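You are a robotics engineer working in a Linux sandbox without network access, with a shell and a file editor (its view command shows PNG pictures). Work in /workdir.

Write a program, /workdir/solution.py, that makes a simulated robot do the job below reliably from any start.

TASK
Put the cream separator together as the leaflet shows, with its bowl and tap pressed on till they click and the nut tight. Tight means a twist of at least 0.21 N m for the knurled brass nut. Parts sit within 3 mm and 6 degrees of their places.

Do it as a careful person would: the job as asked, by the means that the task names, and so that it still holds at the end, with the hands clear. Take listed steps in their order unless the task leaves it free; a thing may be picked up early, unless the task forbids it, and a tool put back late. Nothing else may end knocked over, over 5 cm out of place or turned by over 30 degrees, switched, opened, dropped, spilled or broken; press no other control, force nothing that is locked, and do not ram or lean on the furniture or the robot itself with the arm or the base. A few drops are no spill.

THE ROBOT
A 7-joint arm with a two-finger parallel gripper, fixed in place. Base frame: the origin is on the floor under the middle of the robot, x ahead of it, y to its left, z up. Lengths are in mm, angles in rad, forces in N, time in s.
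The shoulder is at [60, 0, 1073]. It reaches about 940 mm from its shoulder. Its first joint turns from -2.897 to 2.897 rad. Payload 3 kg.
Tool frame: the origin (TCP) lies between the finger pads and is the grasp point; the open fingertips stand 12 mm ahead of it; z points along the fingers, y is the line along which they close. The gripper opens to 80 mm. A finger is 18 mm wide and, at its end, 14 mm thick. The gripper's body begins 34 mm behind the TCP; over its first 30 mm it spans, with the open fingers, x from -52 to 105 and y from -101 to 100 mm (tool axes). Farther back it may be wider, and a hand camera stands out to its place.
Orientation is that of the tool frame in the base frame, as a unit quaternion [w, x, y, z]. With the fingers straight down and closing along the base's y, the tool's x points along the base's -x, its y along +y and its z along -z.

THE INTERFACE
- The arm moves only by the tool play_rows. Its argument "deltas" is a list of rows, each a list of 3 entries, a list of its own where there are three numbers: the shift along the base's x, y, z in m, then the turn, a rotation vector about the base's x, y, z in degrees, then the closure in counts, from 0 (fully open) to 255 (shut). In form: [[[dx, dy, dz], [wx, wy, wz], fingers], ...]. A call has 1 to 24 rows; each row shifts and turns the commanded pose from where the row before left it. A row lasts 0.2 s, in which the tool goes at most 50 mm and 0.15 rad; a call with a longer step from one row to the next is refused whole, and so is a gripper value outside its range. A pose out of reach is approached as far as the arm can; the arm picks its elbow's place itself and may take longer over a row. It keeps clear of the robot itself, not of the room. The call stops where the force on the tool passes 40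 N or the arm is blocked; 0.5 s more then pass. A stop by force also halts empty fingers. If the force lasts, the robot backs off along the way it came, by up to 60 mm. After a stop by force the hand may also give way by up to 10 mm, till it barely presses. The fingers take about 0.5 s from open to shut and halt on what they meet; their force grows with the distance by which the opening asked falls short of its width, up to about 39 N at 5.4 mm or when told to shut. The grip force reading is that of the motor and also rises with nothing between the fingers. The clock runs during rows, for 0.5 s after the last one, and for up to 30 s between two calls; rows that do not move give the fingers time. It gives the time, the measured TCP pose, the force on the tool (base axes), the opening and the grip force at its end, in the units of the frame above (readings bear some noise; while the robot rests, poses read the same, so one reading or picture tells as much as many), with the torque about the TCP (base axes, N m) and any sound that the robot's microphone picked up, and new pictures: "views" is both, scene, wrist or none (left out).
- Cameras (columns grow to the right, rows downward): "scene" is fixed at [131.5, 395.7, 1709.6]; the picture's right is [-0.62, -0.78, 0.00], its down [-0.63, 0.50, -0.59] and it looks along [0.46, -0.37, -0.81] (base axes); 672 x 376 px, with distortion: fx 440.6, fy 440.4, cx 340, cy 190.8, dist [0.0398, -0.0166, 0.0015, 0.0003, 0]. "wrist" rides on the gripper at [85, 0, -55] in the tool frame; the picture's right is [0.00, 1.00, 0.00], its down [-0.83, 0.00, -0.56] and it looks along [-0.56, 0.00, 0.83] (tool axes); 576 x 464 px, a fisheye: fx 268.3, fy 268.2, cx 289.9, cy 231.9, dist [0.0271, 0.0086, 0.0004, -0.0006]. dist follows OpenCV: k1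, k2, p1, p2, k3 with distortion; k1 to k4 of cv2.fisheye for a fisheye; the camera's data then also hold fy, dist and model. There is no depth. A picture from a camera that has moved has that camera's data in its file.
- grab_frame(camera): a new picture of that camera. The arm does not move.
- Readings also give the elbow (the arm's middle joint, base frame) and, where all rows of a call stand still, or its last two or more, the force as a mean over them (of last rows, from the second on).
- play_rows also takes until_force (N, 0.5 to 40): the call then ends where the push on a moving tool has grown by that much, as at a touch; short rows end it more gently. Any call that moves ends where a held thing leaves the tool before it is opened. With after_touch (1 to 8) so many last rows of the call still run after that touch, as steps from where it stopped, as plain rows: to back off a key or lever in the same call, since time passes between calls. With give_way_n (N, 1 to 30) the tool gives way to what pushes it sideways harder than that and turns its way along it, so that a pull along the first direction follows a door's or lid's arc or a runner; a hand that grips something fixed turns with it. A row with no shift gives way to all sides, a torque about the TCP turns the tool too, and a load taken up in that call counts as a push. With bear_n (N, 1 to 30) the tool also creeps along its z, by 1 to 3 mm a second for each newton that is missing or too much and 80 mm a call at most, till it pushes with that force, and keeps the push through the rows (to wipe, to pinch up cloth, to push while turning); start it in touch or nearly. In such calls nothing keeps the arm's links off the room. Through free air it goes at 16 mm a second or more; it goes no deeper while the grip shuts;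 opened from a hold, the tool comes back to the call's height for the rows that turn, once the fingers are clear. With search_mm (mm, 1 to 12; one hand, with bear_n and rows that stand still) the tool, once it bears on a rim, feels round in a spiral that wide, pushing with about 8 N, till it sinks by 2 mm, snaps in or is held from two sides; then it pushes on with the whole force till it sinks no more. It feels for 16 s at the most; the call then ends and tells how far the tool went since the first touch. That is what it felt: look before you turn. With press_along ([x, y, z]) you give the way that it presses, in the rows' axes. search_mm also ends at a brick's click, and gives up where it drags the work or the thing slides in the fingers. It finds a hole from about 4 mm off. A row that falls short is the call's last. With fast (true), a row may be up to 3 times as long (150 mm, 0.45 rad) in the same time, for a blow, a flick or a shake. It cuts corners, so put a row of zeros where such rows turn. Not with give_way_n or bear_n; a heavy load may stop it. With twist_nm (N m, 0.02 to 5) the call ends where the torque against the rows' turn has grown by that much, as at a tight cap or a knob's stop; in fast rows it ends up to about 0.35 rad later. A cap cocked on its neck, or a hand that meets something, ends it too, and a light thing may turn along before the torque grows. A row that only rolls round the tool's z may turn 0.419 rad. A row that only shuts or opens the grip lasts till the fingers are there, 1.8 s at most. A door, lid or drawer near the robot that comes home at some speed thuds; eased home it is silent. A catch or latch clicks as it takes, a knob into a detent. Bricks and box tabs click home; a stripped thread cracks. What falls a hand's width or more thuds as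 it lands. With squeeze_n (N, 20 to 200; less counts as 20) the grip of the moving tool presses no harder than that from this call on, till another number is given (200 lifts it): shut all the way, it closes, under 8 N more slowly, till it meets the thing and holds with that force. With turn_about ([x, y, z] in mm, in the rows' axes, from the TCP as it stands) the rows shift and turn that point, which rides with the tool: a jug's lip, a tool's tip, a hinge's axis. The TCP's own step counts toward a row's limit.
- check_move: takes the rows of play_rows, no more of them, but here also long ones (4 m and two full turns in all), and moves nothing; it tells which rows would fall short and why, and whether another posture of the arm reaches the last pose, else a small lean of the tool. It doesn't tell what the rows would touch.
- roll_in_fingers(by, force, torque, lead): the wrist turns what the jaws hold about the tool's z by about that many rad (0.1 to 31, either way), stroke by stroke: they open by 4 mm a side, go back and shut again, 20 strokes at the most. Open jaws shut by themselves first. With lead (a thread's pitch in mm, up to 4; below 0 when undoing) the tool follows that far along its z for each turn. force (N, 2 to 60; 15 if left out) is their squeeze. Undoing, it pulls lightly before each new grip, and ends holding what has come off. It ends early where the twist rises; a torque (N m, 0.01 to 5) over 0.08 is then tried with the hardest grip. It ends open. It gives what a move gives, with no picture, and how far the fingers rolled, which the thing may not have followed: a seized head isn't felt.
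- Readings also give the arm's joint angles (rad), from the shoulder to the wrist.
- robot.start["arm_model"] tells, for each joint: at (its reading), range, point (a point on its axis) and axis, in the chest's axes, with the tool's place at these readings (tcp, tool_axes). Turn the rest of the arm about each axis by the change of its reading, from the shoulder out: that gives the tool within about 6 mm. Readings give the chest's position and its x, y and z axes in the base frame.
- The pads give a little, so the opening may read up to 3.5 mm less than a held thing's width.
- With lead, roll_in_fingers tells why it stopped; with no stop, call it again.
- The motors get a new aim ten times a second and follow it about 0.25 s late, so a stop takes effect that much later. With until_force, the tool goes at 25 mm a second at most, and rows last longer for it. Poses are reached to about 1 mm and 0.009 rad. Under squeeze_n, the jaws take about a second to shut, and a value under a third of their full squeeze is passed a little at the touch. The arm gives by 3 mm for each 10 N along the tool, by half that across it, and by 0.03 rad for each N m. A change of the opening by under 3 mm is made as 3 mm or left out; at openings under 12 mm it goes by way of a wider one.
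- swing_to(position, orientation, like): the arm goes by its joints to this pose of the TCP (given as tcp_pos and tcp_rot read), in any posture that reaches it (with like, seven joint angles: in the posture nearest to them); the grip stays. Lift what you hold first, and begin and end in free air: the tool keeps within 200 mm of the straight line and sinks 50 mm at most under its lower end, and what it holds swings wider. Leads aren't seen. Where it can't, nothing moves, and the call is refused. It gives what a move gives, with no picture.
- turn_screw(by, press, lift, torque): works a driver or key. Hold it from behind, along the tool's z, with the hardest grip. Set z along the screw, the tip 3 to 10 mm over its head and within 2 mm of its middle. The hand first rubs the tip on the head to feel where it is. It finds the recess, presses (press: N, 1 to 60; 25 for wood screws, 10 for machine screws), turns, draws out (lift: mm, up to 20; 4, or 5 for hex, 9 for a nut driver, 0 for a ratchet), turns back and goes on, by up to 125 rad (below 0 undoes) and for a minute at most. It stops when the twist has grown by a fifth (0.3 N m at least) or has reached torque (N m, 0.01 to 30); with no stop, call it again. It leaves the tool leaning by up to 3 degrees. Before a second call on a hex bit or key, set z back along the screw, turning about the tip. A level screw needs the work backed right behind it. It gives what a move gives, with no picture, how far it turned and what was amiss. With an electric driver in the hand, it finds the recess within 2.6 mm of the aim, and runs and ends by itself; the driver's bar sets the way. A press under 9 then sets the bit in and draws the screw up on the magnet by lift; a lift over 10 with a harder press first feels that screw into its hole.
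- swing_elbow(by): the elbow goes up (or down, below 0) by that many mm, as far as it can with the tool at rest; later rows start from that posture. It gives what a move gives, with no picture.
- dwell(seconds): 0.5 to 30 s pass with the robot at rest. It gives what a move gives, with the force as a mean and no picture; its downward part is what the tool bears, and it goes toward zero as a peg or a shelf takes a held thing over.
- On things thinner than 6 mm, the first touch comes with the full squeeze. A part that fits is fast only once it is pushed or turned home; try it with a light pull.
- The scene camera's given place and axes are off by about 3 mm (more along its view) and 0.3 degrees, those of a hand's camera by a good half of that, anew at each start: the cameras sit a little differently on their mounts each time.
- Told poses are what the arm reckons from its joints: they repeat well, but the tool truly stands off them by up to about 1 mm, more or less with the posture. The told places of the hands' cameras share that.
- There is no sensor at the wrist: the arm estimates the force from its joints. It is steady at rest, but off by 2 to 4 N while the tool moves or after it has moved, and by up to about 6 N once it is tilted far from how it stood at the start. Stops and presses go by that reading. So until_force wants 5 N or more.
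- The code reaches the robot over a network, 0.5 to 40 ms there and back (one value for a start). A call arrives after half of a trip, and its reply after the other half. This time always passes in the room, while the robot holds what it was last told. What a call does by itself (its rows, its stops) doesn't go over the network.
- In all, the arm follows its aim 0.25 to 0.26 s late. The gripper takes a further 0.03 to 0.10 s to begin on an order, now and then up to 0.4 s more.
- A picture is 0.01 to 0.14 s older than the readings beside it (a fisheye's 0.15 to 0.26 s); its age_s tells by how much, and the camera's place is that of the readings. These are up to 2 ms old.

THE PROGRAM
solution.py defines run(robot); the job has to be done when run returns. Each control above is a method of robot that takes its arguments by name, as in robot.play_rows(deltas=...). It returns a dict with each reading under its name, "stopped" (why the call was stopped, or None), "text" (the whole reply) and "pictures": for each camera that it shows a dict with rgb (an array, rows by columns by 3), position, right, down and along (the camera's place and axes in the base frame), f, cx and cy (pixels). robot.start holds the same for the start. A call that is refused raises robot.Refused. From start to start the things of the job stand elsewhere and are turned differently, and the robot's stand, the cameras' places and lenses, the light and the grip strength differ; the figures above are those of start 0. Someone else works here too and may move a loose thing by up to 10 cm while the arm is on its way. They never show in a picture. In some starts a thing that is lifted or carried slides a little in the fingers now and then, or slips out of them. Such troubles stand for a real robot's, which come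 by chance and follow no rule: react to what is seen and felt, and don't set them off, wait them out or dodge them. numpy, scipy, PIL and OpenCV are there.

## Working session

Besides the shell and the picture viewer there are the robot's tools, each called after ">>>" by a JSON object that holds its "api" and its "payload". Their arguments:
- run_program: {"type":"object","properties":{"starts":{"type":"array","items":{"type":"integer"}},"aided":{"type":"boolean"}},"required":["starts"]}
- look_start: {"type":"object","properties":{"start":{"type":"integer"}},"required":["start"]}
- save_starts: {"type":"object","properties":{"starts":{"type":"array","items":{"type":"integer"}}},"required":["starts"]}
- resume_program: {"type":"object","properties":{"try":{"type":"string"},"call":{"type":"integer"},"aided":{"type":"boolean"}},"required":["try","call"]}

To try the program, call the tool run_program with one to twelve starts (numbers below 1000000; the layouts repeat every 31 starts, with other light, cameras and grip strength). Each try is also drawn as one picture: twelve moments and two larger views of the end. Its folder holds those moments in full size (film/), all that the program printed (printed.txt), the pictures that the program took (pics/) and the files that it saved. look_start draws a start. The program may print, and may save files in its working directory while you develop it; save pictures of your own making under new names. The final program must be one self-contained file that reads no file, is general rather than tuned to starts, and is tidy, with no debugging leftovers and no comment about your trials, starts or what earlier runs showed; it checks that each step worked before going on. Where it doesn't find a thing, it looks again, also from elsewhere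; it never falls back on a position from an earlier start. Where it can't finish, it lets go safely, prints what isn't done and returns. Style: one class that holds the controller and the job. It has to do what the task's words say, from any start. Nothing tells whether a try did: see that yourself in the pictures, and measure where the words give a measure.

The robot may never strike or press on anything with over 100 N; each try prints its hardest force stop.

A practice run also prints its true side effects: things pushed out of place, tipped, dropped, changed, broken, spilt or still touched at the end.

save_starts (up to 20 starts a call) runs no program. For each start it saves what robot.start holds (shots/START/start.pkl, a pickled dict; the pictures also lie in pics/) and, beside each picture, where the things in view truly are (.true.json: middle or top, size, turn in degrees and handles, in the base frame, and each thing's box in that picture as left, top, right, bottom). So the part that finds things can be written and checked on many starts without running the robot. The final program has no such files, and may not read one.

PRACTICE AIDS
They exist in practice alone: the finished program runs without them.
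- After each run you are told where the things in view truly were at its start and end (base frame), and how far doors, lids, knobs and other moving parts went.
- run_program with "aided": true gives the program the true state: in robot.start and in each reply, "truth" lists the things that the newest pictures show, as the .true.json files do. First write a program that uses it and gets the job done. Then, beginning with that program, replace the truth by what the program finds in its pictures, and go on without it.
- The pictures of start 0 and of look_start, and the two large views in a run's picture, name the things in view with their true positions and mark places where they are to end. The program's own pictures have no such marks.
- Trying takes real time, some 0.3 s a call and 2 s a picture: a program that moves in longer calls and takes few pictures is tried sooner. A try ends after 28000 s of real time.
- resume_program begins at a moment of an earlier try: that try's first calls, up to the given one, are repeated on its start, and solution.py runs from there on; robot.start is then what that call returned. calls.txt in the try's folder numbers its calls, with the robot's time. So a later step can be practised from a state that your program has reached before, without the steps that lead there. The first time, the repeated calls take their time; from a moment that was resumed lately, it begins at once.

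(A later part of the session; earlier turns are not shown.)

```bash
cd /workdir && cat src/e_job.py
```

```text
# ---------------------------------------------------------------- the job

class Assembler:
    """Moves the arm, keeps track of the things on the table and follows the leaflet.

    A step that fails raises LookupError if a new look at the table may help, else RuntimeError.
    """

    def __init__(self, robot):
        self.robot, self.reading = robot, robot.start
        self.arm = make_arm(robot.start)
        self.aim, self.opening, self.clicked = self.tool(), 80, False
        self.camera = placed(np.linalg.inv(self.aim), np.array(robot.start["pictures"]["wrist"]["position"]))
        self.mount, self.wood, self.stand = np.zeros(6), None, None
        self.parts, self.views, self.doubted = leaflet_steps(), [], []
        self.fixtures, self.crank, self.wall = [], [], []
        self.held, self.hold = None, None

    # ------------------------------------------------------------ moving

    def tool(self):
        pose = frame(self.reading["tcp_pos"])
        pose[:3, :3] = Rotation.from_quat(np.roll(self.reading["tcp_rot"], -1)).as_matrix()
        return pose

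    def joints(self):
        return np.array(self.reading["joint angles"])

    def note(self, reply):
        """Takes in a reply and tells whether the call went all the way."""
        self.reading = reply
        self.clicked |= any(line.startswith("heard") and ("snap" in line or "click" in line)
                            for line in reply["text"].splitlines())
        if reply["stopped"] or "out of reach" in reply["text"]:
            self.aim = self.tool()
            return False
        return True

    def move(self, pose, step=45.0, **options):
        """Goes straight to a tool pose and tells whether it got there."""
        shift = (pose - self.aim)[:3, 3]
        turn = Rotation.from_matrix(pose[:3, :3] @ self.aim[:3, :3].T).as_rotvec(degrees=True)
        count = int(np.ceil(max(np.linalg.norm(shift) / step, np.linalg.norm(turn) / 8, 1)))
        row = [(shift / count / 1000).tolist(), (turn / count).tolist(), round(255 * (1 - self.opening / 80))]
        self.aim = pose
        return all(self.note(self.robot.play_rows(deltas=[row] * min(24, count - done), **options))
                   for done in range(0, count, 24))

    def grip(self, opening, **options):
        self.opening = opening
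        self.move(self.aim, **options)

    def touch(self, pose, step=4.0):
        """Goes to a tool pose unless it meets something, and tells how far above the pose it ends."""
        for _ in range(3):
            before = self.tool()[2, 3]
            self.move(pose, step, until_force=7)
            height = self.tool()[2, 3]
            if height - pose[2, 3] < 5 or before - height < 4:
                break
        return height - pose[2, 3]

    def swing(self, joints, pose=None):
        """Goes by the joints to a posture, in stages that keep near the straight line."""
        path = forward(self.arm, np.linspace(self.joints(), joints, 13))[0]
        places = path[:, :3, 3]
        if (np.linalg.norm(places - np.linspace(places[0], places[-1], 13), axis=1).max() > 150
                or places[:, 2].min() < places[[0, -1], 2].min() - 35):
            return self.swing((self.joints() + joints) / 2) and self.swing(joints, pose)
        pose = path[-1] if pose is None else pose
        quaternion = np.roll(Rotation.from_matrix(pose[:3, :3]).as_quat(), 1)
        try:
            reply = self.robot.swing_to(position=pose[:3, 3].tolist(), orientation=quaternion.tolist(), like=joints.tolist())
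        except self.robot.Refused:
            return all(self.move(stage) for stage in (*path[2:-1:2], pose))
        self.aim = pose
        return self.note(reply)

    def travel(self, pose, like=None):
        """Goes to a tool pose over whatever is in the way, in a posture near like."""
        blocks, tips = self.obstacles(self.held), finger_balls(self.opening)
        if self.held:
            tips = np.vstack([tips, part_balls(self.held.form, self.hold)])
        if like is None:
            like = best_postures(self.arm, pose[None], blocks, tips)[0][0]
        end = postures(self.arm, pose[None], like[2], like)[0][0]
        first, last = route(self.arm, self.joints(), end, blocks, tips)
        rises, sinks = np.abs(first - self.joints()).max() > 0.02, np.abs(last - end).max() > 0.02
        if not ((not rises or self.move(forward(self.arm, first[None])[0][0]))
                and (self.swing(last) and self.move(pose) if sinks else self.swing(end, pose))):
            raise LookupError("the arm was stopped on its way")

    def obstacles(self, *ignored, done=()):
        """All blocks but those of the ignored parts; the parts in done count as put on."""
        blocks = self.fixtures + self.crank + self.wall
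        for part in self.parts:
            blocks += part.holder
            pose = self.goal_of(part) if any(part is other for other in done) else part.pose
            if pose is not None and not any(part is other for other in ignored):
                blocks += part_blocks(part.form, pose)
        return blocks

    # ------------------------------------------------------------ looking

    def look(self):
        self.move(self.aim, views="wrist")
        view = make_view(self.reading["pictures"]["wrist"])
        view.position = placed(self.tool(), self.camera)
        remount(view, self.mount)
        mask_hand(view, self.tool(), self.reading["gripper_width"])
        return view

    def look_from(self, turn, inward, yaw, height=1080):
        """A view from a place given by its bearing and distance relative to the stand's."""
        shoulder = self.arm.points[0] * (1, 1, 0)
        x, y, _ = self.stand[:3, 3] - shoulder
        bearing = np.degrees(np.arctan2(y, x)) + turn
        place = shoulder + max(np.hypot(x, y) - inward, 380) * heading(bearing) + height * UP
        self.travel(tool_pose(place, bearing + yaw))
        view = self.look()
        view.wood = self.wood
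        return view

    def spot_stand(self):
        """Finds the stand in the scene camera's picture, with the arm swung aside if need be."""
        picture = self.robot.start["pictures"]["scene"]
        for turn in (-0.9, 1.8, 0):
            scene = make_view(picture)
            match, place = red_column(scene)
            if match > 0.4:
                self.stand, scene.wood = frame(place), wood_colour(scene, place)
                return scene
            self.swing(self.joints() + (turn, 0, 0, 0, 0, 0, 0))
            picture = self.robot.grab_frame(camera="scene")["pictures"]["scene"]
        raise RuntimeError("the separator's stand isn't to be seen")

    def survey(self):
        """Measures the stand and the camera's seat, then finds the obstacles and the parts."""
        scene = self.spot_stand()
        wide = [self.look_from(*place) for place in LOOKOUTS[:3]]
        close = [self.look_from(0, 0, yaw, 950) for yaw in (-90, 0, 90, 180)]
        self.wood = np.median([wood_colour(view, self.stand[:3, 3]) for view in wide], 0)
        for view in wide + close:
            view.wood = self.wood
        self.calibrate(wide + close)
        cans = search([scene], SHAPES["can"], [self.stand @ frame((ahead, side * left, 0))
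                                               for ahead in (270, 360) for left in (370, 460, 550) for side in (-1, 1)], 1)
        lean = np.eye(4)
        lean[:3, :3] = Rotation.from_euler("y", np.arctan2(138, 270)).as_matrix()
        self.fixtures = [post(pose, 75, 220) for match, pose in cans if match > 0.3] + [
            block(find_leaflet(wide, self.stand) @ lean, (0, -212, 0), (150, 212, 308)),
            block(self.stand, (-65, -75, 0), (65, 75, 6)), post(self.stand, 60, 127)]
        self.crank = [block(self.stand, (55, -12, 10), (88, 12, 92)), block(self.stand, (86, -11, 12), (168, 11, 34))]
        self.find_parts(wide + close[-1:])

    def calibrate(self, views):
        form = SHAPES["stand"]
        cup = SimpleNamespace(**{**vars(form), "lines": []})
        _, pose, _ = fit(views[-4:], cup, self.stand, (8, 8, 0, 0, 0, 0))
        _, pose, self.mount = fit(views, cup, pose, (3, 3, 0, 0, 0, 0), mount_spread=(2.5,) * 3 + (0.2,) * 3)
        x, y, _ = pose[:3, 3] - self.arm.points[0]
        pose = best_turn(views, form, pose[:3, 3], np.degrees(np.arctan2(y, x)) + np.arange(-88, 89, 2))
        match, self.stand, change = fit(views, form, pose, (1, 1, 0, 0, 0, 1.5), mount_spread=(1,) * 3 + (0.15,) * 3)
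        self.mount = self.mount + change
        if match < 0.35:
            raise RuntimeError("the separator's stand doesn't look as it should")

    def find_parts(self, views=()):
        """Finds all loose parts, and looks from further places while one is missing."""
        self.views = list(views) or [self.look_from(*place) for place in LOOKOUTS[:3]]
        for place in LOOKOUTS[3:]:
            if self.match_parts():
                break
            self.views.append(self.look_from(*place))
        else:
            self.match_parts()
        lefts = [placed(np.linalg.inv(self.stand), part.pose[:3, 3])[1] for part in self.parts if part.pose is not None]
        strips = placed(self.stand, np.stack(np.meshgrid(range(-200, 201, 20), range(0, 900, 10), [0]), -1)[:, :, 0])
        end = 10 * np.flatnonzero(wood_at(self.views, strips).mean(1) > 0.5).max(initial=0)
        end = np.clip(end, max(lefts, default=0) + 55, max(lefts, default=0) + 160)
        self.wall = [block(self.stand, (-300, end, 0), (500, end + 100, 900))]

    def match_parts(self):
        """Gives each loose part the best matching place that is left, and tells whether all got one."""
        loose, found = [part for part in self.parts if not part.seated], []
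        for kind in dict.fromkeys(part.kind for part in loose):
            form, group = SHAPES[kind], [part for part in loose if part.kind == kind]
            options = [refit(self.views, form, part.pose) for part in group if part.pose is not None]
            if self.doubts(kind, options) or sum(match > 0.45 for match, _ in options) < len(group):
                options += look_for(self.views, form, self.stand, len(group) + 3)
            found += [(match - 0.15 * self.doubts(kind, [(match, pose)]), kind, pose) for match, pose in options
                      if distances(pose[:3, 3] + 5 * UP, self.fixtures) > 0]
        taken = [(self.stand, 55)]
        for part in loose:
            part.pose, part.holder = None, []
        for match, kind, pose in sorted(found, key=lambda entry: -entry[0]):
            part = next((part for part in loose if part.kind == kind and part.pose is None), None)
            if part and match > 0.3 and all(np.linalg.norm((pose - other)[:2, 3]) > radius + part.form.radius - 20
                                            for other, radius in taken):
                part.pose = pose
                taken.append((pose, part.form.radius + 10))
                foot = raised(pose, -part.form.stands_at)
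                if part.form.stands_at:
                    part.holder = [post(foot, 50, 14), post(foot, 9, 57)]
                if part.form.sunk > 0:
                    part.holder = [post(foot, 26, part.form.sunk)]
        return all(part.pose is not None for part in loose)

    def doubts(self, kind, options):
        """How often a close look has failed to show this kind of part at these places."""
        return sum(kind == other and np.linalg.norm(pose[:3, 3] - place) < 10
                   for _, pose in options for other, place in self.doubted)

    def measure_held(self):
        """Fits the held part to a new picture, unless it is gone."""
        part, view, tool = self.held, self.look(), self.tool()
        basis = frame(tool[:3, 3], np.degrees(np.arctan2(-tool[0, 1], tool[1, 1])))
        spreads = ((2, 1.5, 2.5, 2, 2, 3), (4, 2, 5, 4, 6, 6)) if part.wall else ((0.7, 0.7, 3, 0.5, 0.7, 0), (3, 1, 5, 1, 5, 0))
        likely, other = (fit([view], part.form, tool @ self.hold, spread, basis) for spread in spreads)
        match, pose, _ = other if other[0] > likely[0] + 0.06 else likely
        if abs(self.reading["gripper_width"] - part.width) > 6 or (part.wall and match < 0.3):
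            self.held = None
            raise LookupError(f"the {part.kind} slipped out of the fingers")
        if match > 0.3:
            self.hold = np.linalg.inv(tool) @ pose

    def sits(self, part, goal):
        """Measures a part that was let go, and tells whether it is in its place."""
        for rise, play in ((0, 0.8), (25, 2)):
            if rise:
                self.move(raised(self.aim, rise))
            match, part.pose, _ = fit([self.look()], part.form, goal, play * np.array([1, 1, 1, 1, 1, part.turn is not None]))
            off = np.linalg.inv(goal) @ part.pose
            if match > 0.45 and np.linalg.norm(off[:3, 3]) < 3 and tilt_of(off) < 4 and abs(yaw_of(off)) < 4:
                return True
        return False

    # ------------------------------------------------------------ handling

    def choose_grasp(self, part, done=()):
        """The best tool pose for taking a part, its joint angles and its cost."""
        poses, costs = grasps(part)
        blocks = self.obstacles(part, done=done)
        joints, pose_costs = best_postures(self.arm, poses, blocks, finger_balls(part.opening), part.rise)
        costs += pose_costs + 2 * np.abs(joints[:, 6] - self.joints()[6])
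        if part.turn is not None:
            ends = self.goal_of(part) @ np.linalg.inv(part.pose) @ poses
            costs += best_postures(self.arm, ends, self.fixtures, np.zeros((0, 4)), 80)[1]
        best = costs.argmin()
        return poses[best], joints[best], costs[best]

    def pick(self, part):
        """Goes over a part, finds it from close by and takes it."""
        self.grip(part.opening)
        for _ in range(3):
            grasp, joints, cost = self.choose_grasp(part)
            if cost > BLOCKED + 160:
                raise LookupError(f"there is no room to take the {part.kind}")
            self.travel(raised(grasp, part.rise), joints)
            before = part.pose
            match, pose = refit([self.look()], part.form, before, 5)
            if match < 0.4:
                self.doubted.append((part.kind, before[:3, 3]))
                raise LookupError(f"the {part.kind} isn't where it was")
            part.pose, grasp = pose, pose @ np.linalg.inv(before) @ grasp
            if np.linalg.norm((pose - before)[:3, 3]) < 8:
                break
        self.take(part, grasp)

    def take(self, part, grasp):
        """Grips a part from just above, lifts it and measures how it lies in the fingers."""
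        if np.linalg.norm((grasp - self.aim)[:2, 3]) > 1:
            self.move(raised(grasp, part.rise))
        arrived = self.touch(grasp, 5) < 3
        if arrived:
            self.grip(0, squeeze_n=part.squeeze)
        if not arrived or abs(self.reading["gripper_width"] - part.width) > 5:
            self.release(part)
            raise LookupError(f"the fingers didn't get hold of the {part.kind}")
        self.held, self.hold = part, np.linalg.inv(self.tool()) @ part.pose
        slide = next(way for far in range(0, 200, 6) for way in circle(far, 0, 8)
                     if distances((part.pose[:3, 3] + way) * (1, 1, 0) + (TABLE + 23) * UP, self.crank) > part.form.radius + 3)
        if slide.any() and part.pose[2, 3] < TABLE + 35:
            self.move(frame(slide + 2 * UP) @ self.aim, 8)
        self.move(raised(self.aim, part.rise), 20)
        self.measure_held()

    def carry(self, goal, height, any_turn=True):
        """Brings the held part to that height over its goal, and returns the goal turned as suits the arm."""
        part = self.held
        goals = np.array([goal @ frame(0 * UP, yaw) for yaw in range(0, 360, 10 if any_turn else 360)])
        narrow = [other for other in self.parts if other.seated and other.form.radius < 40]
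        joints, costs = best_postures(self.arm, goals @ np.linalg.inv(self.hold), self.obstacles(part, *narrow),
                                      np.zeros((0, 4)), height)
        best = np.argmin(costs + 6 * np.abs(joints[:, 6] - (-2 if part.kind == "nut" else -0.4)))
        self.travel(raised(goals[best], height) @ np.linalg.inv(self.hold), joints[best])
        return goals[best]

    def line_up(self, pose):
        """Brings the held part to a pose, as measured in pictures."""
        for _ in range(3):
            self.measure_held()
            wanted = pose @ np.linalg.inv(self.hold)
            off = np.linalg.norm((self.tool() @ self.hold - pose)[:3, 3])
            self.move(wanted @ np.linalg.inv(self.tool()) @ self.aim)
            if off < 2.5:
                break

    def lower(self, part, goal):
        """Lowers the held part onto its place; if it stands on a rim, it feels round for the way in."""
        entry = raised(goal, part.entry - part.seat)
        for attempt in range(3):
            self.touch(entry @ np.linalg.inv(self.hold), 8)
            self.line_up(entry)
            self.clicked = False
            bottom = raised(self.aim, part.rests - part.entry - 3)
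            left = self.touch(bottom)
            if left > 6 and attempt:
                self.move(self.aim, bear_n=8, search_mm=5, press_along=[0, 0, -1])
                self.aim = self.tool()
                left = self.touch(raised(self.aim, (bottom - self.aim)[2, 3]))
            if left < 6:
                return
        self.move(raised(self.aim, part.rise), 20)
        raise RuntimeError(f"the {part.kind} doesn't go on")

    def release(self, part):
        self.held = None
        self.grip(part.opening)
        self.move(raised(self.aim, part.rise), 20)

    def press_home(self):
        """Presses the held part down until it clicks, and tells whether it did."""
        for _ in range(16):
            if self.clicked or self.reading["contact_force"][2] > 36 or not self.move(raised(self.aim, -2.5), 1.25):
                break
        self.move(raised(self.aim, (self.tool() - self.aim)[2, 3]))
        return self.clicked

    def tighten(self):
        """Runs the held nut down, and tells whether the twist got high enough."""
        for turn in (31, 15, 15):
            self.note(self.robot.roll_in_fingers(by=turn, force=20, torque=0.35, lead=1.5))
            self.aim, text = self.tool(), self.reading["text"]
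            slip = re.search(r"at about ([\d.]+) N m", text)
            if "rose to the torque" in text or (slip and float(slip[1]) > 0.26):
                return True
        return False

    def goal_of(self, part):
        """Where a part belongs: centred on the one that it goes onto, else on the stand."""
        parent = next((other.pose for other in self.parts if other.seated and other.kind == part.on), self.stand)
        return frame((*parent[:2, 3], TABLE + part.seat), yaw_of(self.stand) + (part.turn or 0))

    def seat(self, part):
        """Puts the held part on the separator, and sets it anew if it lies loose and askew."""
        goal = self.goal_of(part)
        top = max([TABLE + 127] + [other.pose[2, 3] + other.form.height for other in self.parts if other.seated])
        goal = self.carry(goal, max(top + 20, TABLE + part.entry) - goal[2, 3], part.turn is None)
        fasten = {"base": self.press_home, "tap": self.press_home, "nut": self.tighten}.get(part.kind)
        for attempt in range(3):
            if attempt:
                self.take(part, part.pose @ np.linalg.inv(self.hold))
            self.lower(part, goal)
            fast = fasten is None or fasten()
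            self.release(part)
            part.seated = self.sits(part, goal) and fast
            if part.seated:
                return
            if part.kind == "nut" or "disc" in part.kind or (fasten and fast):
                break
        raise RuntimeError(f"the {part.kind} doesn't sit as it should")

    def set_aside(self, part):
        """Puts the held part down on a free and handy spot of the table."""
        spots = placed(self.stand, np.array([(ahead, left, 0) for ahead in range(-220, 120, 20) for left in range(-500, 501, 20)]))
        reach, from_stand, from_hand = (np.linalg.norm((spots - place)[:, :2], axis=1)
                                        for place in (self.arm.points[0], self.stand[:3, 3], self.aim[:3, 3]))
        bare = wood_at(self.views, spots[:, None] + circle(part.form.radius + 20, 0, 12)).mean(1)
        merit = (np.minimum(distances(spots + 10 * UP, self.obstacles(part)) - part.form.radius, 70) + 100 * bare
                 - np.maximum(np.abs(reach - 540) - 140, 0) - np.maximum(250 - from_stand, 0) - 0.02 * from_hand)
        goal = self.carry(frame(spots[merit.argmax()]), 40)
        self.touch(raised(goal, -6) @ np.linalg.inv(self.hold))
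        part.pose = goal
        self.release(part)

    def clear_the_way(self, waiting):
        """Moves parts aside that the growing separator would put out of reach."""
        for i, part in enumerate(waiting):
            if i and part.pose is not None and part.kind in ("chamber", "float"):
                later = self.choose_grasp(part, waiting[:i])[2]
                if later > 50 and self.choose_grasp(part)[2] < later - 20:
                    self.pick(part)
                    self.set_aside(part)

    def fetch(self, part):
        """Gets a part into the fingers, held as its step needs."""
        if self.held:
            self.measure_held()
            if self.held is not part:
                self.set_aside(self.held)
        if not self.held:
            if part.pose is None:
                raise LookupError(f"the {part.kind} isn't to be seen")
            if part.kind in ("base", "blue spout"):
                self.clear_the_way([other for other in self.parts if not other.seated])
            self.pick(part)
        if part.kind == "nut" and tilt_of(self.hold) < 175:
            self.set_aside(part)
            self.pick(part)

    def install(self, part):
        """Does one step of the leaflet, with a new look at the table after each mishap."""
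        for attempt in range(7):
            try:
                if attempt:
                    self.move(raised(self.aim, 30))
                    if not self.held:
                        self.grip(40)
                        self.find_parts()
                self.fetch(part)
                return self.seat(part)
            except LookupError as trouble:
                print(f"Trying again, as {trouble}.")
        raise RuntimeError(f"the {part.kind} couldn't be put on")

    def stand_clear(self):
        """Puts down what is still held and lifts the hand away."""
        try:
            if self.held:
                self.set_aside(self.held)
            self.move(raised(self.aim, 50))
        except (LookupError, self.robot.Refused) as trouble:
            print(f"The hand isn't clear, as {trouble}.")

    def run(self):
        try:
            self.survey()
            for part in self.parts:
                self.install(part)
            print("The separator is together.")
        except (RuntimeError, LookupError, self.robot.Refused) as trouble:
            print(f"Stopped, as {trouble}. Not put on:", ", ".join(part.kind for part in self.parts if not part.seated))
        self.stand_clear()


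def run(robot):
    Assembler(robot).run()
```

```bash
cd /workdir && cat src/z_log.py build.py dev.py vf.py lib0.py; ls; ls runs | tail -30
```

```text
# ---- development only
import pickle as _pk, time as _tm, re as _re, traceback as _tb
_S = SimpleNamespace(n=0, A=None, fits=[], depth=0)
def _w(t): open('log.txt', 'a').write(t + '\n')
class _R:
    def __init__(s, r): s._r = r; s.start = r.start; s.Refused = r.Refused
    def __getattr__(s, k):
        def f(**a):
            try: r = getattr(s._r, k)(**a)
            except s.Refused as e: _w('   REFUSED %s %s' % (k, e)); raise
            _S.n += 1; t = r['text']
            if 'tcp_pos' in r:
                extra = '; '.join(l for l in t.split('\n') if not l.startswith(('time_s', 'tcp_', 'contact_f', 'ft_t', 'gripper_w', 'grip_f', 'joint ang', 'elbow', 'chest', 'mean force', 'joints allow')))
                _w('   %d %.1f %s%s %s F%s Tz%.2f w%.1f g%.0f q%s %s' % (_S.n, r['time_s'], k[:5], len(a.get('deltas', '')) or '', r['tcp_pos'], r['contact_force'], r['ft_torque'][2], r['gripper_width'], r['grip_force'], np.round(r['joint angles'], 2).tolist(), extra.replace('the force on the tool changed by as much as was asked; the commanded pose now lies on the row\'s line, as far along as the tool got', 'touch')[:400]))
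            return r
        return f
def _wrap(name):
    f = getattr(Assembler, name)
    def g(self, *a, **k):
        _S.A = self; _w('%s %s' % (name, getattr(a[0], 'kind', '') if a else ''))
        if name == 'install': _pk.dump({k: v for k, v in vars(self).items() if k not in ('robot', 'views', 'reading')}, open('state_%d.pkl' % _S.n, 'wb'))
        try: return f(self, *a, **k)
        except Exception as e: _w('!! %s: %r' % (name, e)); raise
    setattr(Assembler, name, g)
for _n in ('install', 'pick', 'seat', 'set_aside', 'find_parts', 'press_home', 'tighten', 'release', 'lower', 'take', 'stand_clear'):
    if hasattr(Assembler, _n): _wrap(_n)
_look = Assembler.look
def _look2(self):
    v = _look(self); v.n = _S.n; v.tool = self.tool(); v.width = self.reading['gripper_width']; _S.A = self
    _S.fits.append(dict(n=_S.n, view={k: x for k, x in vars(v).items() if k not in ('gx', 'gy', 'grain', 'colour', 'clear')}))
    return v
Assembler.look = _look2
_fit = fit
def fit(views, form, pose, spread, basis=None, above=-1.0, mount_spread=(0,) * 6):
    r = _fit(views, form, pose, spread, basis, above, mount_spread)
    if len(views) == 1 and hasattr(views[0], 'n'):
        kind = [k for k, f in SHAPES.items() if f is form]; B = (basis if basis is not None else np.eye(4))[:3, :3]
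        rv = Rotation.from_matrix(r[1][:3, :3] @ pose[:3, :3].T).as_rotvec(degrees=True) @ B
        _w(' fit %s %s n%d %.2f at %s d %s rot %s tilt %.1f' % (kind, 'held' if basis is not None else '', views[0].n, r[0], r[1][:3, 3].round(1), ((r[1] - pose)[:3, 3] @ B).round(1), rv.round(1), tilt_of(r[1])))
        _S.fits.append(dict(n=views[0].n, kind=kind, start=pose, pose=r[1], match=r[0], spread=spread, basis=basis, above=above))
    return r
_cg = Assembler.choose_grasp
def _cg2(self, part, *a, **k):
    r = _cg(self, part, *a, **k); _w(' grasp %s cost %.0f tilt %.0f q %s' % (part.kind, r[2], 180 - tilt_of(r[0]), r[1].round(2).tolist())); return r
Assembler.choose_grasp = _cg2
_route = route
def route(arm, start, end, blocks, tips):
    r = _route(arm, start, end, blocks, tips)
    g = [clearances(arm, np.linspace(a, b, 30), blocks, tips).min() for a, b in ((start, r[0]), r, (r[1], end))]
    if g[1] < 28 or min(g) < 0: _w(' route gaps %s' % np.round(g))
    return r
_RESUME = None
def run(robot):
    np.set_printoptions(suppress=True)
    try:
        if _RESUME is None: Assembler(_R(robot)).run()
        else: _resume(_R(robot))
    except Exception: print(_tb.format_exc()[-900:])
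    finally: _pk.dump(_S.fits, open('fits.pkl', 'wb'))
import glob,sys
fs=sorted(glob.glob('/workdir/src/[a-y]_*.py'))
src='\n\n'.join(open(f).read().rstrip('\n')+'\n' for f in fs)
if 'final' not in sys.argv: src+=open('/workdir/src/z_log.py').read()
for a in sys.argv[1:]:
    if a.endswith('.py'): src+='\n'+open(a).read()
compile(src,'solution','exec');open('/workdir/solution.py','w').write(src);print(len(src.split('\n')),'lines')
import os;os.environ["OMP_NUM_THREADS"]=os.environ["OPENBLAS_NUM_THREADS"]="1"
import pickle,glob,time,sys
import numpy as np, cv2
src=''.join(open(f).read() for f in sorted(glob.glob('/workdir/src/[a-y]_*.py')))
exec(compile(src,'core','exec'),globals())
import lib0
from tools_v import grid
def toolpose(r):
    T=np.eye(4);q=r['tcp_rot'];T[:3,:3]=Rotation.from_quat([q[1],q[2],q[3],q[0]]).as_matrix();T[:3,3]=r['tcp_pos'];return T
def campose(p):
    T=np.eye(4);T[:3,:3]=np.array([p['right'],p['down'],p['along']]).T;T[:3,3]=p['position'];return T
def lv(path,mount=None,cam='wrist',width=80):
    r=pickle.load(open(path,'rb'));p=r['pictures'][cam];v=make_view(p);v.rgb=p['rgb'];v.width=r.get('gripper_width',width)
    if 'tcp_rot' in r: v.tool=toolpose(r)
    else:
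        st=lib0.start(int(path.split('_start')[1].split('/')[0])%31);M=np.linalg.inv(toolpose(st))@campose(st['pictures']['wrist']);v.tool=campose(p)@np.linalg.inv(M)
    v.wood=np.array([.19,.2,4.9])
    if mount is not None: remount(v,mount)
    if cam=='wrist': mask_hand(v,v.tool,v.width)
    return v
def draw(v,items=(),k=2,crop=None,mask=False,size=None):
    im=(255*(v.rgb[:,:,::-1]/255.)**.8).astype(np.uint8)
    if mask: im=(im*(0.5+0.5*v.clear[...,None])+(1-v.clear[...,None])*[0,60,0]).astype(np.uint8)
    o=np.zeros(2)
    if crop is not None:
        c=project(v,np.array(crop[0],float));h=crop[1];o=np.round(c-h);k=size/(2*h)
        im=cv2.warpAffine(im,np.array([[k,0,(0.5-o[0])*k-.5],[0,k,(0.5-o[1])*k-.5]]),(size,size),flags=cv2.INTER_CUBIC)
    else: im=cv2.resize(im,None,fx=k,fy=k,interpolation=cv2.INTER_CUBIC)
    for form,pose in items:
        P,_=edge_points(form,pose,v.position)
        for u in (project(v,P)-o+.5)*k-.5: cv2.circle(im,(int(u[0]*16),int(u[1]*16)),14,(0,255,0),-1,cv2.LINE_AA,4)
    return im
from dev import *
import json
def load_run(run):
    F=pickle.load(open('runs/%s/fits.pkl'%run,'rb'));V={f['n']:f['view'] for f in F if 'view' in f};return V,[f for f in F if 'kind' in f]
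def getview(run,V,n):
    p=lib0.load(sorted(glob.glob('runs/%s/pics/*_wrist.png'%run),key=lambda f:int(f.split('/')[-1].split('_')[0]))[sorted(V).index(n)-len(V)]);v=make_view(p);v.rgb=p['rgb'];vars(v).update(V[n]);mask_hand(v,v.tool,v.width);return v
if __name__=='__main__':
    ims=[];size=int(os.environ.get('SZ',400))
    for a in sys.argv[1:]:
        run,ns=a.split(':');V,F=load_run(run)
        for n in map(int,ns.split(',')):
            v=getview(run,V,n);fs=[f for f in F if f['n']==n and f['kind']]
            if not fs: im=cv2.resize(draw(v,k=1),(size,size))
            else:
                f=fs[-1];form=SHAPES[f['kind'][0]];c=placed(f['pose'],np.array([0,0,form.height/2]));h=max(form.radius,form.height/2)*float(os.environ.get('Z',1.5))*268/np.linalg.norm(c-v.position)
                im=draw(v,[] if 'RAW' in os.environ else [(SHAPES[g['kind'][0]],g['pose']) for g in fs],crop=(c,min(h,280)),size=size)
            cv2.putText(im,'%s:%d'%(run[4:],n),(4,14),0,.5,(0,0,255),1);ims.append(im)
    grid(ims,int(os.environ.get('C',3)),'tmp/a.png')
import numpy as np, cv2, json, pickle
from scipy.spatial.transform import Rotation as Rot
def rays(p,uv):
    uv=np.asarray(uv,float).reshape(-1,1,2)
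    K=np.array([[p['f'],0,p['cx']],[0,p['fy'],p['cy']],[0,0,1]])
    D=np.array(p['dist'],float)
    if p['model']=='fisheye':
        x=(uv[:,0,0]-p['cx'])/p['f'];y=(uv[:,0,1]-p['cy'])/p['fy']
        rd=np.hypot(x,y)+1e-12;th=rd.copy()
        for _ in range(10):
            t2=th*th; th=rd/(1+t2*(D[0]+t2*(D[1]+t2*(D[2]+t2*D[3]))))
        c=np.stack([np.sin(th)*x/rd,np.sin(th)*y/rd,np.cos(th)],1)
    else:
        n=cv2.undistortPoints(uv,K,D)[:,0]; c=np.c_[n,np.ones(len(n))]; c/=np.linalg.norm(c,axis=1)[:,None]
    return c@np.array([p['right'],p['down'],p['along']])
def onz(p,uv,z):
    r=rays(p,uv);o=np.array(p['position']);return o+r*((z-o[2])/r[:,2])[:,None]
def proj(p,X):
    X=np.asarray(X,float);c=(X-np.array(p['position']))@np.array([p['right'],p['down'],p['along']]).T
    D=p['dist']
    if p['model']=='fisheye':
        r=np.hypot(c[...,0],c[...,1])+1e-12;th=np.arctan2(r,c[...,2]);t2=th*th
        s=th*(1+t2*(D[0]+t2*(D[1]+t2*(D[2]+t2*D[3]))))/r
        x,y=c[...,0]*s,c[...,1]*s
    else:
        a,b=c[...,0]/c[...,2],c[...,1]/c[...,2];r2=a*a+b*b;k=1+r2*(D[0]+r2*(D[1]+r2*D[4]))
        x=a*k+2*D[2]*a*b+D[3]*(r2+2*a*a);y=b*k+D[2]*(r2+2*b*b)+2*D[3]*a*b
    return np.stack([p['cx']+p['f']*x,p['cy']+p['fy']*y],-1)
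def load(path):
    p=json.load(open(path[:-4]+'.json'));p['rgb']=cv2.imread(path)[:,:,::-1].copy();return p
def start(s): return pickle.load(open(f'/workdir/shots/{s}/start.pkl','rb'))
def truth(s):
    T={}
    for c in ['scene','wrist']:
        for t in json.load(open(f'/workdir/shots/{s}/pics/000_{c}.true.json'))['things']:
            T[(t['name'],tuple(t['centre']))]=t
    return list(T.values())
build.py
cal19.py
cal8.py
cal8b.py
cal8c.py
cal8d.py
col.py
dev.py
explore_base.py
geo.py
ikt.py
kin0.py
lay.py
lg.py
lib0.py
pics
runs
sep0.py
shots
solution.py
src
start0
t_ball.py
t_cal.py
t_close.py
t_dbg.py
t_det.py
t_edge.py
t_hand.py
t_held.py
t_lay.py
t_leaf.py
t_map.py
t_map2.py
t_n.py
t_plan.py
t_plan2.py
t_plan3.py
t_red.py
t_ring.py
t_show.py
t_stat.py
t_sw.py
t_tap.py
t_top.py
t_top2.py
tmp
tools_leaf.py
tools_m.py
tools_t.py
tools_v.py
vf.py
011_start8
012_start8
013_start0
013_start12
014_start0
014_start1
014_start10
014_start11
014_start12
014_start2
014_start3
014_start4
014_start5
014_start6
014_start7
014_start9
015_start1
016_start1
017_start13
017_start14
017_start15
017_start16
017_start17
017_start18
017_start19
017_start20
017_start21
017_start22
017_start23
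017_start8
```

```bash
cd /workdir && cat runs/017_start16/printed.txt; awk '/install tap/{f=1} f' runs/017_start16/log.txt | cut -c1-260 | head -90
```

```text
Trying again, as the tap slipped out of the fingers.
Trying again, as the tap isn't to be seen.
Trying again, as the tap isn't to be seen.
Trying again, as the tap isn't to be seen.
Trying again, as the tap isn't to be seen.
Trying again, as the tap isn't to be seen.
Trying again, as the tap isn't to be seen.
Stopped, as the tap couldn't be put on. Not put on: tap
install tap
pick tap
   289 585.4 play_1 [495.6, 442.7, 1077.6] F[-0.9, 1.2, -0.2] Tz-0.01 w44.4 g0 q[0.73, 0.24, 0.04, 1.73, 0.11, 1.21, -0.36] 
 grasp tap cost 32 tilt 24 q [1.39, 1.24, 0.0, 0.81, 0.12, 0.69, -0.26]
   290 587.7 swing [207.1, 835.3, 1077.3] F[-1.5, 0.9, -0.1] Tz-0.08 w44.4 g0 q[1.37, 0.86, 0.03, 0.89, 0.06, 0.98, -0.21] 
   291 589.4 play_5 [211.6, 854.9, 897.9] F[0.9, 0.4, 0.1] Tz-0.09 w44.4 g0 q[1.36, 1.13, 0.05, 0.87, 0.05, 0.74, -0.23] 
   292 590.1 play_1 [211.7, 854.9, 898.1] F[0.9, 0.5, 0.4] Tz-0.09 w44.4 g0 q[1.36, 1.13, 0.05, 0.87, 0.05, 0.74, -0.23] 
 fit ['tap']  n292 0.79 at [210.7 856.  740. ] d [-0.6  1.1  0. ] rot [0. 0. 0.] tilt 0.0
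take tap
   293 590.9 play_1 [210.7, 855.8, 898.3] F[0.9, -0.2, -0.1] Tz-0.12 w44.4 g0 q[1.36, 1.13, 0.05, 0.86, 0.05, 0.74, -0.22] 
   294 593.9 play_12 [211.0, 855.9, 841.1] F[-0.6, 1.1, -0.9] Tz-0.05 w44.4 g0 q[1.36, 1.24, 0.06, 0.8, 0.04, 0.69, -0.23] 
   295 594.8 play_1 [211.0, 855.9, 840.6] F[-0.2, 0.9, -0.6] Tz-0.04 w20.7 g36 q[1.36, 1.25, 0.06, 0.8, 0.04, 0.69, -0.23] 
   296 595.9 play_3 [210.5, 855.9, 896.7] F[-0.8, 0.5, -1.6] Tz-0.11 w20.7 g35 q[1.36, 1.13, 0.06, 0.86, 0.04, 0.74, -0.22] 
   297 596.7 play_1 [210.8, 855.7, 897.5] F[-0.6, 1.1, -0.5] Tz-0.13 w20.7 g36 q[1.36, 1.13, 0.06, 0.86, 0.04, 0.74, -0.22] 
 fit ['tap'] held n297 0.87 at [211.  856.3 796.7] d [ 0.5 -0.5 -0.2] rot [-0.1 -0.3 -0. ] tilt 0.3
 fit ['tap'] held n297 0.87 at [211.  856.3 796.7] d [ 0.5 -0.5 -0.2] rot [-0.2 -0.6 -0. ] tilt 0.6
seat tap
   298 599.0 play_7 [200.8, 796.0, 1182.9] F[-0.1, 1.1, -0.4] Tz-0.11 w20.7 g36 q[1.35, 0.65, 0.04, 0.97, 0.06, 1.11, -0.2] 
   299 601.5 swing [411.0, 479.1, 1184.7] F[-0.7, 0.9, -0.7] Tz-0.16 w20.7 g36 q[0.99, -0.12, -0.08, 2.04, 0.15, 0.83, -0.39] 
   300 602.2 play_1 [411.0, 479.7, 1154.4] F[0.6, 1.4, -0.3] Tz-0.11 w20.7 g36 q[0.99, -0.1, -0.07, 2.1, 0.17, 0.75, -0.4] 
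lower tap
   301 605.9 play_10 [411.1, 480.0, 1076.7] F[0.2, 0.8, 0.3] Tz-0.17 w20.7 g36 q[0.99, -0.02, -0.06, 2.22, 0.22, 0.56, -0.46] 
   302 606.6 play_1 [411.1, 480.1, 1076.9] F[0.2, 0.7, 0.6] Tz-0.16 w20.7 g36 q[0.99, -0.02, -0.06, 2.22, 0.22, 0.56, -0.46] 
 fit ['tap'] held n302 0.87 at [411.4 479.8 976.1] d [ 0.1 -0.2  0.1] rot [-0.  -0.1  0. ] tilt 0.2
 fit ['tap'] held n302 0.88 at [411.4 479.7 976.2] d [ 0.  -0.2  0.2] rot [-0.1 -0.4  0. ] tilt 0.3
   303 607.5 play_1 [409.9, 480.1, 1076.9] F[-0.3, 0.2, -0.2] Tz-0.13 w9.2 g0 q[0.99, -0.03, -0.06, 2.22, 0.22, 0.55, -0.45] 
   304 607.8 play_7 [410.0, 480.1, 1076.9] F[-0.3, 0.4, -0.3] Tz-0.14 w0.0 g25 q[0.99, -0.03, -0.06, 2.22, 0.22, 0.56, -0.45] stopped in row 1: the held thing left the tool; the commanded pose is now the measured one
   305 608.5 play_1 [410.1, 480.1, 1076.8] F[0.3, 0.1, -0.1] Tz-0.11 w0.0 g26 q[0.99, -0.03, -0.06, 2.22, 0.22, 0.56, -0.46] 
   306 609.3 play_1 [410.1, 480.1, 1076.8] F[0.2, 0.1, -0.2] Tz-0.11 w0.0 g26 q[0.99, -0.03, -0.06, 2.22, 0.22, 0.56, -0.46] 
 fit ['tap'] held n306 0.44 at [409.7 479.2 974.2] d [-0.9  0.7 -1.8] rot [ 0.2  0.3 -0. ] tilt 0.4
 fit ['tap'] held n306 0.50 at [407.2 472.  976.1] d [-8.5  0.6  0.1] rot [0.1 4.1 0. ] tilt 4.1
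!! lower: LookupError('the tap slipped out of the fingers')
!! seat: LookupError('the tap slipped out of the fingers')
   307 610.1 play_1 [410.2, 480.5, 1106.7] F[-0.1, 0.5, -0.9] Tz-0.11 w0.0 g26 q[0.98, -0.06, -0.06, 2.18, 0.19, 0.64, -0.43] 
   308 611.1 play_1 [410.2, 480.5, 1106.9] F[-0.3, 0.5, -1.0] Tz-0.12 w40.0 g0 q[0.98, -0.06, -0.06, 2.18, 0.19, 0.64, -0.43] 
find_parts 
   309 613.0 swing [93.7, 473.6, 1106.8] F[0.1, -0.6, -0.3] Tz-0.05 w40.0 g0 q[1.52, -0.24, -0.02, 2.25, -0.01, 1.14, 0.0] 
   310 613.7 play_1 [93.7, 474.1, 1079.9] F[-0.1, -0.1, 0.7] Tz0.04 w40.0 g0 q[1.52, -0.22, -0.02, 2.29, -0.0, 1.07, 0.0] 
   311 614.4 play_1 [93.8, 473.7, 1080.4] F[-0.4, 0.2, 0.5] Tz0.03 w40.0 g0 q[1.52, -0.22, -0.02, 2.29, -0.0, 1.07, 0.0] 
   312 617.2 swing [513.0, 200.2, 1080.3] F[-0.5, 0.8, -0.5] Tz-0.13 w40.0 g0 q[0.43, -0.16, -0.01, 2.23, -0.0, 1.07, 0.0] 
   313 618.0 play_1 [512.7, 200.6, 1080.3] F[-0.6, 0.9, -0.5] Tz-0.13 w40.0 g0 q[0.43, -0.17, -0.01, 2.23, -0.0, 1.07, 0.0] 
   314 619.5 swing [321.2, 359.8, 1080.1] F[0.0, 1.4, -0.5] Tz-0.16 w40.0 g0 q[0.91, -0.32, 0.03, 2.39, 0.01, 1.07, -0.01] 
   315 620.3 play_1 [322.2, 358.8, 1080.0] F[-0.4, 1.0, -0.5] Tz-0.17 w40.0 g0 q[0.91, -0.32, 0.03, 2.39, 0.01, 1.07, -0.01] 
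   316 625.8 swing [410.7, 480.9, 1080.2] F[-0.5, 0.0, -0.4] Tz-0.07 w40.0 g0 q[0.9, 0.13, 0.05, 1.87, -0.0, 1.13, -3.14] 
   317 626.6 play_1 [410.7, 480.8, 1080.2] F[-0.6, -0.1, -0.6] Tz-0.06 w40.0 g0 q[0.9, 0.13, 0.05, 1.87, -0.0, 1.13, -3.14] 
   318 628.9 swing [174.1, 583.7, 1080.7] F[-1.2, 0.7, -0.1] Tz0.04 w40.0 g0 q[1.32, 0.13, 0.06, 1.87, -0.01, 1.13, -2.61] 
   319 629.6 play_1 [174.9, 583.8, 1080.6] F[-1.3, 0.7, -0.2] Tz0.03 w40.0 g0 q[1.32, 0.13, 0.06, 1.87, -0.01, 1.13, -2.61] 
   320 637.1 swing [581.2, 287.3, 1080.0] F[-1.1, 1.0, 0.0] Tz-0.08 w40.0 g0 q[0.51, 0.13, -0.0, 1.87, 0.0, 1.13, 1.75] 
   321 637.8 play_1 [581.1, 287.2, 1080.0] F[-1.3, 0.9, 0.1] Tz-0.08 w40.0 g0 q[0.51, 0.13, -0.0, 1.87, 0.0, 1.13, 1.75] 
   322 642.6 swing [-58.8, 479.9, 1079.9] F[0.3, 0.8, -0.4] Tz-0.03 w40.0 g0 q[1.69, -0.16, 0.12, 2.23, 0.02, 1.08, -0.55] 
   323 643.3 play_1 [-58.4, 480.3, 1080.0] F[0.1, 1.0, -0.4] Tz-0.03 w40.0 g0 q[1.69, -0.16, 0.12, 2.23, 0.02, 1.08, -0.55] 
   324 645.3 play_1 [-58.9, 480.4, 1110.0] F[-1.0, 0.5, -0.8] Tz-0.04 w40.0 g0 q[1.76, -0.18, 0.05, 2.18, 0.01, 1.15, -0.54] 
   325 646.0 play_1 [-58.7, 480.5, 1110.1] F[-0.6, 0.5, -0.1] Tz-0.04 w40.0 g0 q[1.76, -0.18, 0.05, 2.17, 0.01, 1.15, -0.54] 
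find_parts 
 route gaps [  -4. -104. -104.]
   326 648.1 play_4 [-59.1, 480.3, 1290.3] F[-0.3, 0.2, 0.3] Tz-0.06 w40.0 g0 q[1.98, -0.18, -0.15, 1.7, -0.02, 1.62, -0.51] 
   327 649.7 swing [94.5, 474.0, 1290.1] F[-0.7, 1.2, 0.1] Tz-0.07 w40.0 g0 q[1.49, -0.24, 0.0, 1.77, 0.0, 1.61, -0.0] 
   328 651.2 play_5 [93.8, 473.0, 1081.1] F[-1.0, 0.1, 0.0] Tz-0.11 w40.0 g0 q[1.45, -0.23, 0.05, 2.3, 0.01, 1.07, -0.01] 
   329 651.9 play_1 [94.6, 473.7, 1080.1] F[-0.7, 0.6, 0.1] Tz-0.05 w40.0 g0 q[1.44, -0.22, 0.05, 2.3, 0.01, 1.07, -0.01] 
 route gaps [-105. -106.  128.]
   330 653.9 play_5 [95.0, 472.8, 1290.2] F[1.0, 0.3, -0.6] Tz-0.16 w40.0 g0 q[1.45, -0.24, 0.04, 1.77, 0.01, 1.61, -0.01] 
   331 656.5 swing [513.0, 200.2, 1290.6] F[-0.1, 0.5, 1.1] Tz-0.10 w40.0 g0 q[0.44, -0.17, -0.02, 1.7, -0.0, 1.62, 0.0] 
   332 658.1 play_5 [512.7, 200.8, 1080.9] F[-0.6, 0.7, 1.0] Tz-0.07 w40.0 g0 q[0.42, -0.16, -0.0, 2.23, -0.0, 1.08, 0.0] 
   333 658.8 play_1 [512.7, 200.9, 1080.5] F[-0.2, 0.3, 0.7] Tz-0.04 w40.0 g0 q[0.42, -0.16, -0.0, 2.23, -0.0, 1.08, 0.0] 
   334 661.3 swing [322.4, 359.4, 1080.3] F[-0.2, 0.3, 0.2] Tz-0.11 w40.0 g0 q[0.91, -0.31, 0.03, 2.38, 0.01, 1.08, -0.0] 
   335 662.0 play_1 [322.4, 359.4, 1080.3] F[-0.4, 0.5, 0.2] Tz-0.12 w40.0 g0 q[0.91, -0.31, 0.03, 2.38, 0.01, 1.08, -0.0] 
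 route gaps [46. 23. 23.]
   336 663.8 play_2 [322.9, 358.8, 1140.2] F[-0.4, 2.4, -1.5] Tz-0.06 w40.0 g0 q[0.9, -0.35, 0.03, 2.26, 0.01, 1.23, -0.01] 
   337 669.5 swing [410.4, 480.1, 1140.7] F[-0.2, 0.6, 0.2] Tz-0.04 w40.0 g0 q[0.94, 0.1, 0.0, 1.76, -0.0, 1.28, -3.14] 
   338 670.5 play_2 [410.4, 480.1, 1080.1] F[1.1, -0.2, 0.0] Tz-0.03 w40.0 g0 q[0.93, 0.13, 0.02, 1.87, -0.0, 1.13, -3.14] 
   339 671.2 play_1 [410.4, 480.1, 1080.3] F[1.1, -0.2, 0.0] Tz-0.04 w40.0 g0 q[0.93, 0.13, 0.02, 1.88, -0.0, 1.13, -3.14] 
 route gaps [  23. -115.  -95.]
   340 673.4 play_1 [409.4, 480.3, 1110.2] F[-0.4, 0.3, 0.1] Tz-0.07 w40.0 g0 q[0.92, 0.11, 0.02, 1.82, -0.0, 1.2, -3.14] 
   341 675.7 swing [174.3, 583.9, 1110.3] F[-0.4, -0.2, 0.8] Tz-0.04 w40.0 g0 q[0.45, 0.21, 1.0, 1.81, -0.18, 1.22, -2.49] 
   342 676.4 play_1 [174.1, 583.5, 1080.6] F[-0.9, 0.1, 0.2] Tz0.03 w40.0 g0 q[0.46, 0.23, 0.99, 1.87, -0.21, 1.16, -2.47] 
   343 677.1 play_1 [174.6, 583.5, 1080.6] F[-0.6, -0.3, 0.6] Tz0.01 w40.0 g0 q[0.46, 0.23, 0.99, 1.87, -0.21, 1.16, -2.47] 
 route gaps [ -95. -115.  104.]
   344 685.1 swing [580.6, 287.1, 1080.0] F[-0.1, 0.8, 0.2] Tz-0.03 w40.0 g0 q[0.4, 0.13, 0.11, 1.88, -0.01, 1.13, 1.76] 
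   345 685.8 play_1 [580.6, 287.3, 1080.0] F[0.0, 0.9, 0.2] Tz-0.04 w40.0 g0 q[0.4, 0.13, 0.11, 1.87, -0.01, 1.13, 1.76] 
 route gaps [ 105. -116.   -5.]
   346 689.2 play_5 [580.8, 286.9, 1291.1] F[-0.4, -0.1, 0.7] Tz-0.03 w40.0 g0 q[0.49, 0.17, 0.01, 1.28, 0.0, 1.69, 1.75] 
   REFUSED swing_to it found no way there; nothing moved
   347 690.7 play_5 [493.7, 383.5, 1294.0] F[-0.2, -0.3, -0.9] Tz0.01 w40.0 g0 q[0.6, 0.12, 0.14, 1.34, -0.02, 1.68, 1.38] 
   348 692.3 play_5 [391.5, 454.4, 1296.1] F[-0.3, 0.8, -0.6] Tz-0.11 w40.0 g0 q[0.69, 0.06, 0.26, 1.41, -0.02, 1.67, 1.0] 
   349 693.8 play_5 [278.5, 501.2, 1296.1] F[-0.6, 0.7, 0.6] Tz-0.05 w40.0 g0 q[0.78, 0.0, 0.38, 1.49, 0.0, 1.65, 0.61] 
   350 695.3 play_5 [162.2, 519.9, 1296.4] F[0.4, 0.8, -0.1] Tz0.00 w40.0 g0 q[0.88, -0.06, 0.48, 1.56, 0.03, 1.64, 0.21] 
   351 696.9 play_5 [48.0, 512.8, 1294.1] F[0.2, 0.3, 0.0] Tz-0.10 w40.0 g0 q[0.98, -0.14, 0.56, 1.63, 0.07, 1.63, -0.2] 
   352 699.7 play_5 [-58.8, 480.4, 1291.4] F[-0.3, 0.7, 0.7] Tz-0.07 w40.0 g0 q[2.04, -0.18, -0.2, 1.7, -0.03, 1.61, -0.5] 
   353 701.2 play_5 [-58.9, 480.9, 1081.2] F[-0.7, 0.8, 1.3] Tz-0.05 w40.0 g0 q[2.03, -0.17, -0.21, 2.23, -0.04, 1.07, -0.5] 
   354 701.9 play_1 [-58.8, 480.9, 1081.0] F[-0.5, 0.8, 1.2] Tz-0.05 w40.0 g0 q[2.03, -0.17, -0.21, 2.23, -0.04, 1.07, -0.5] 
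```

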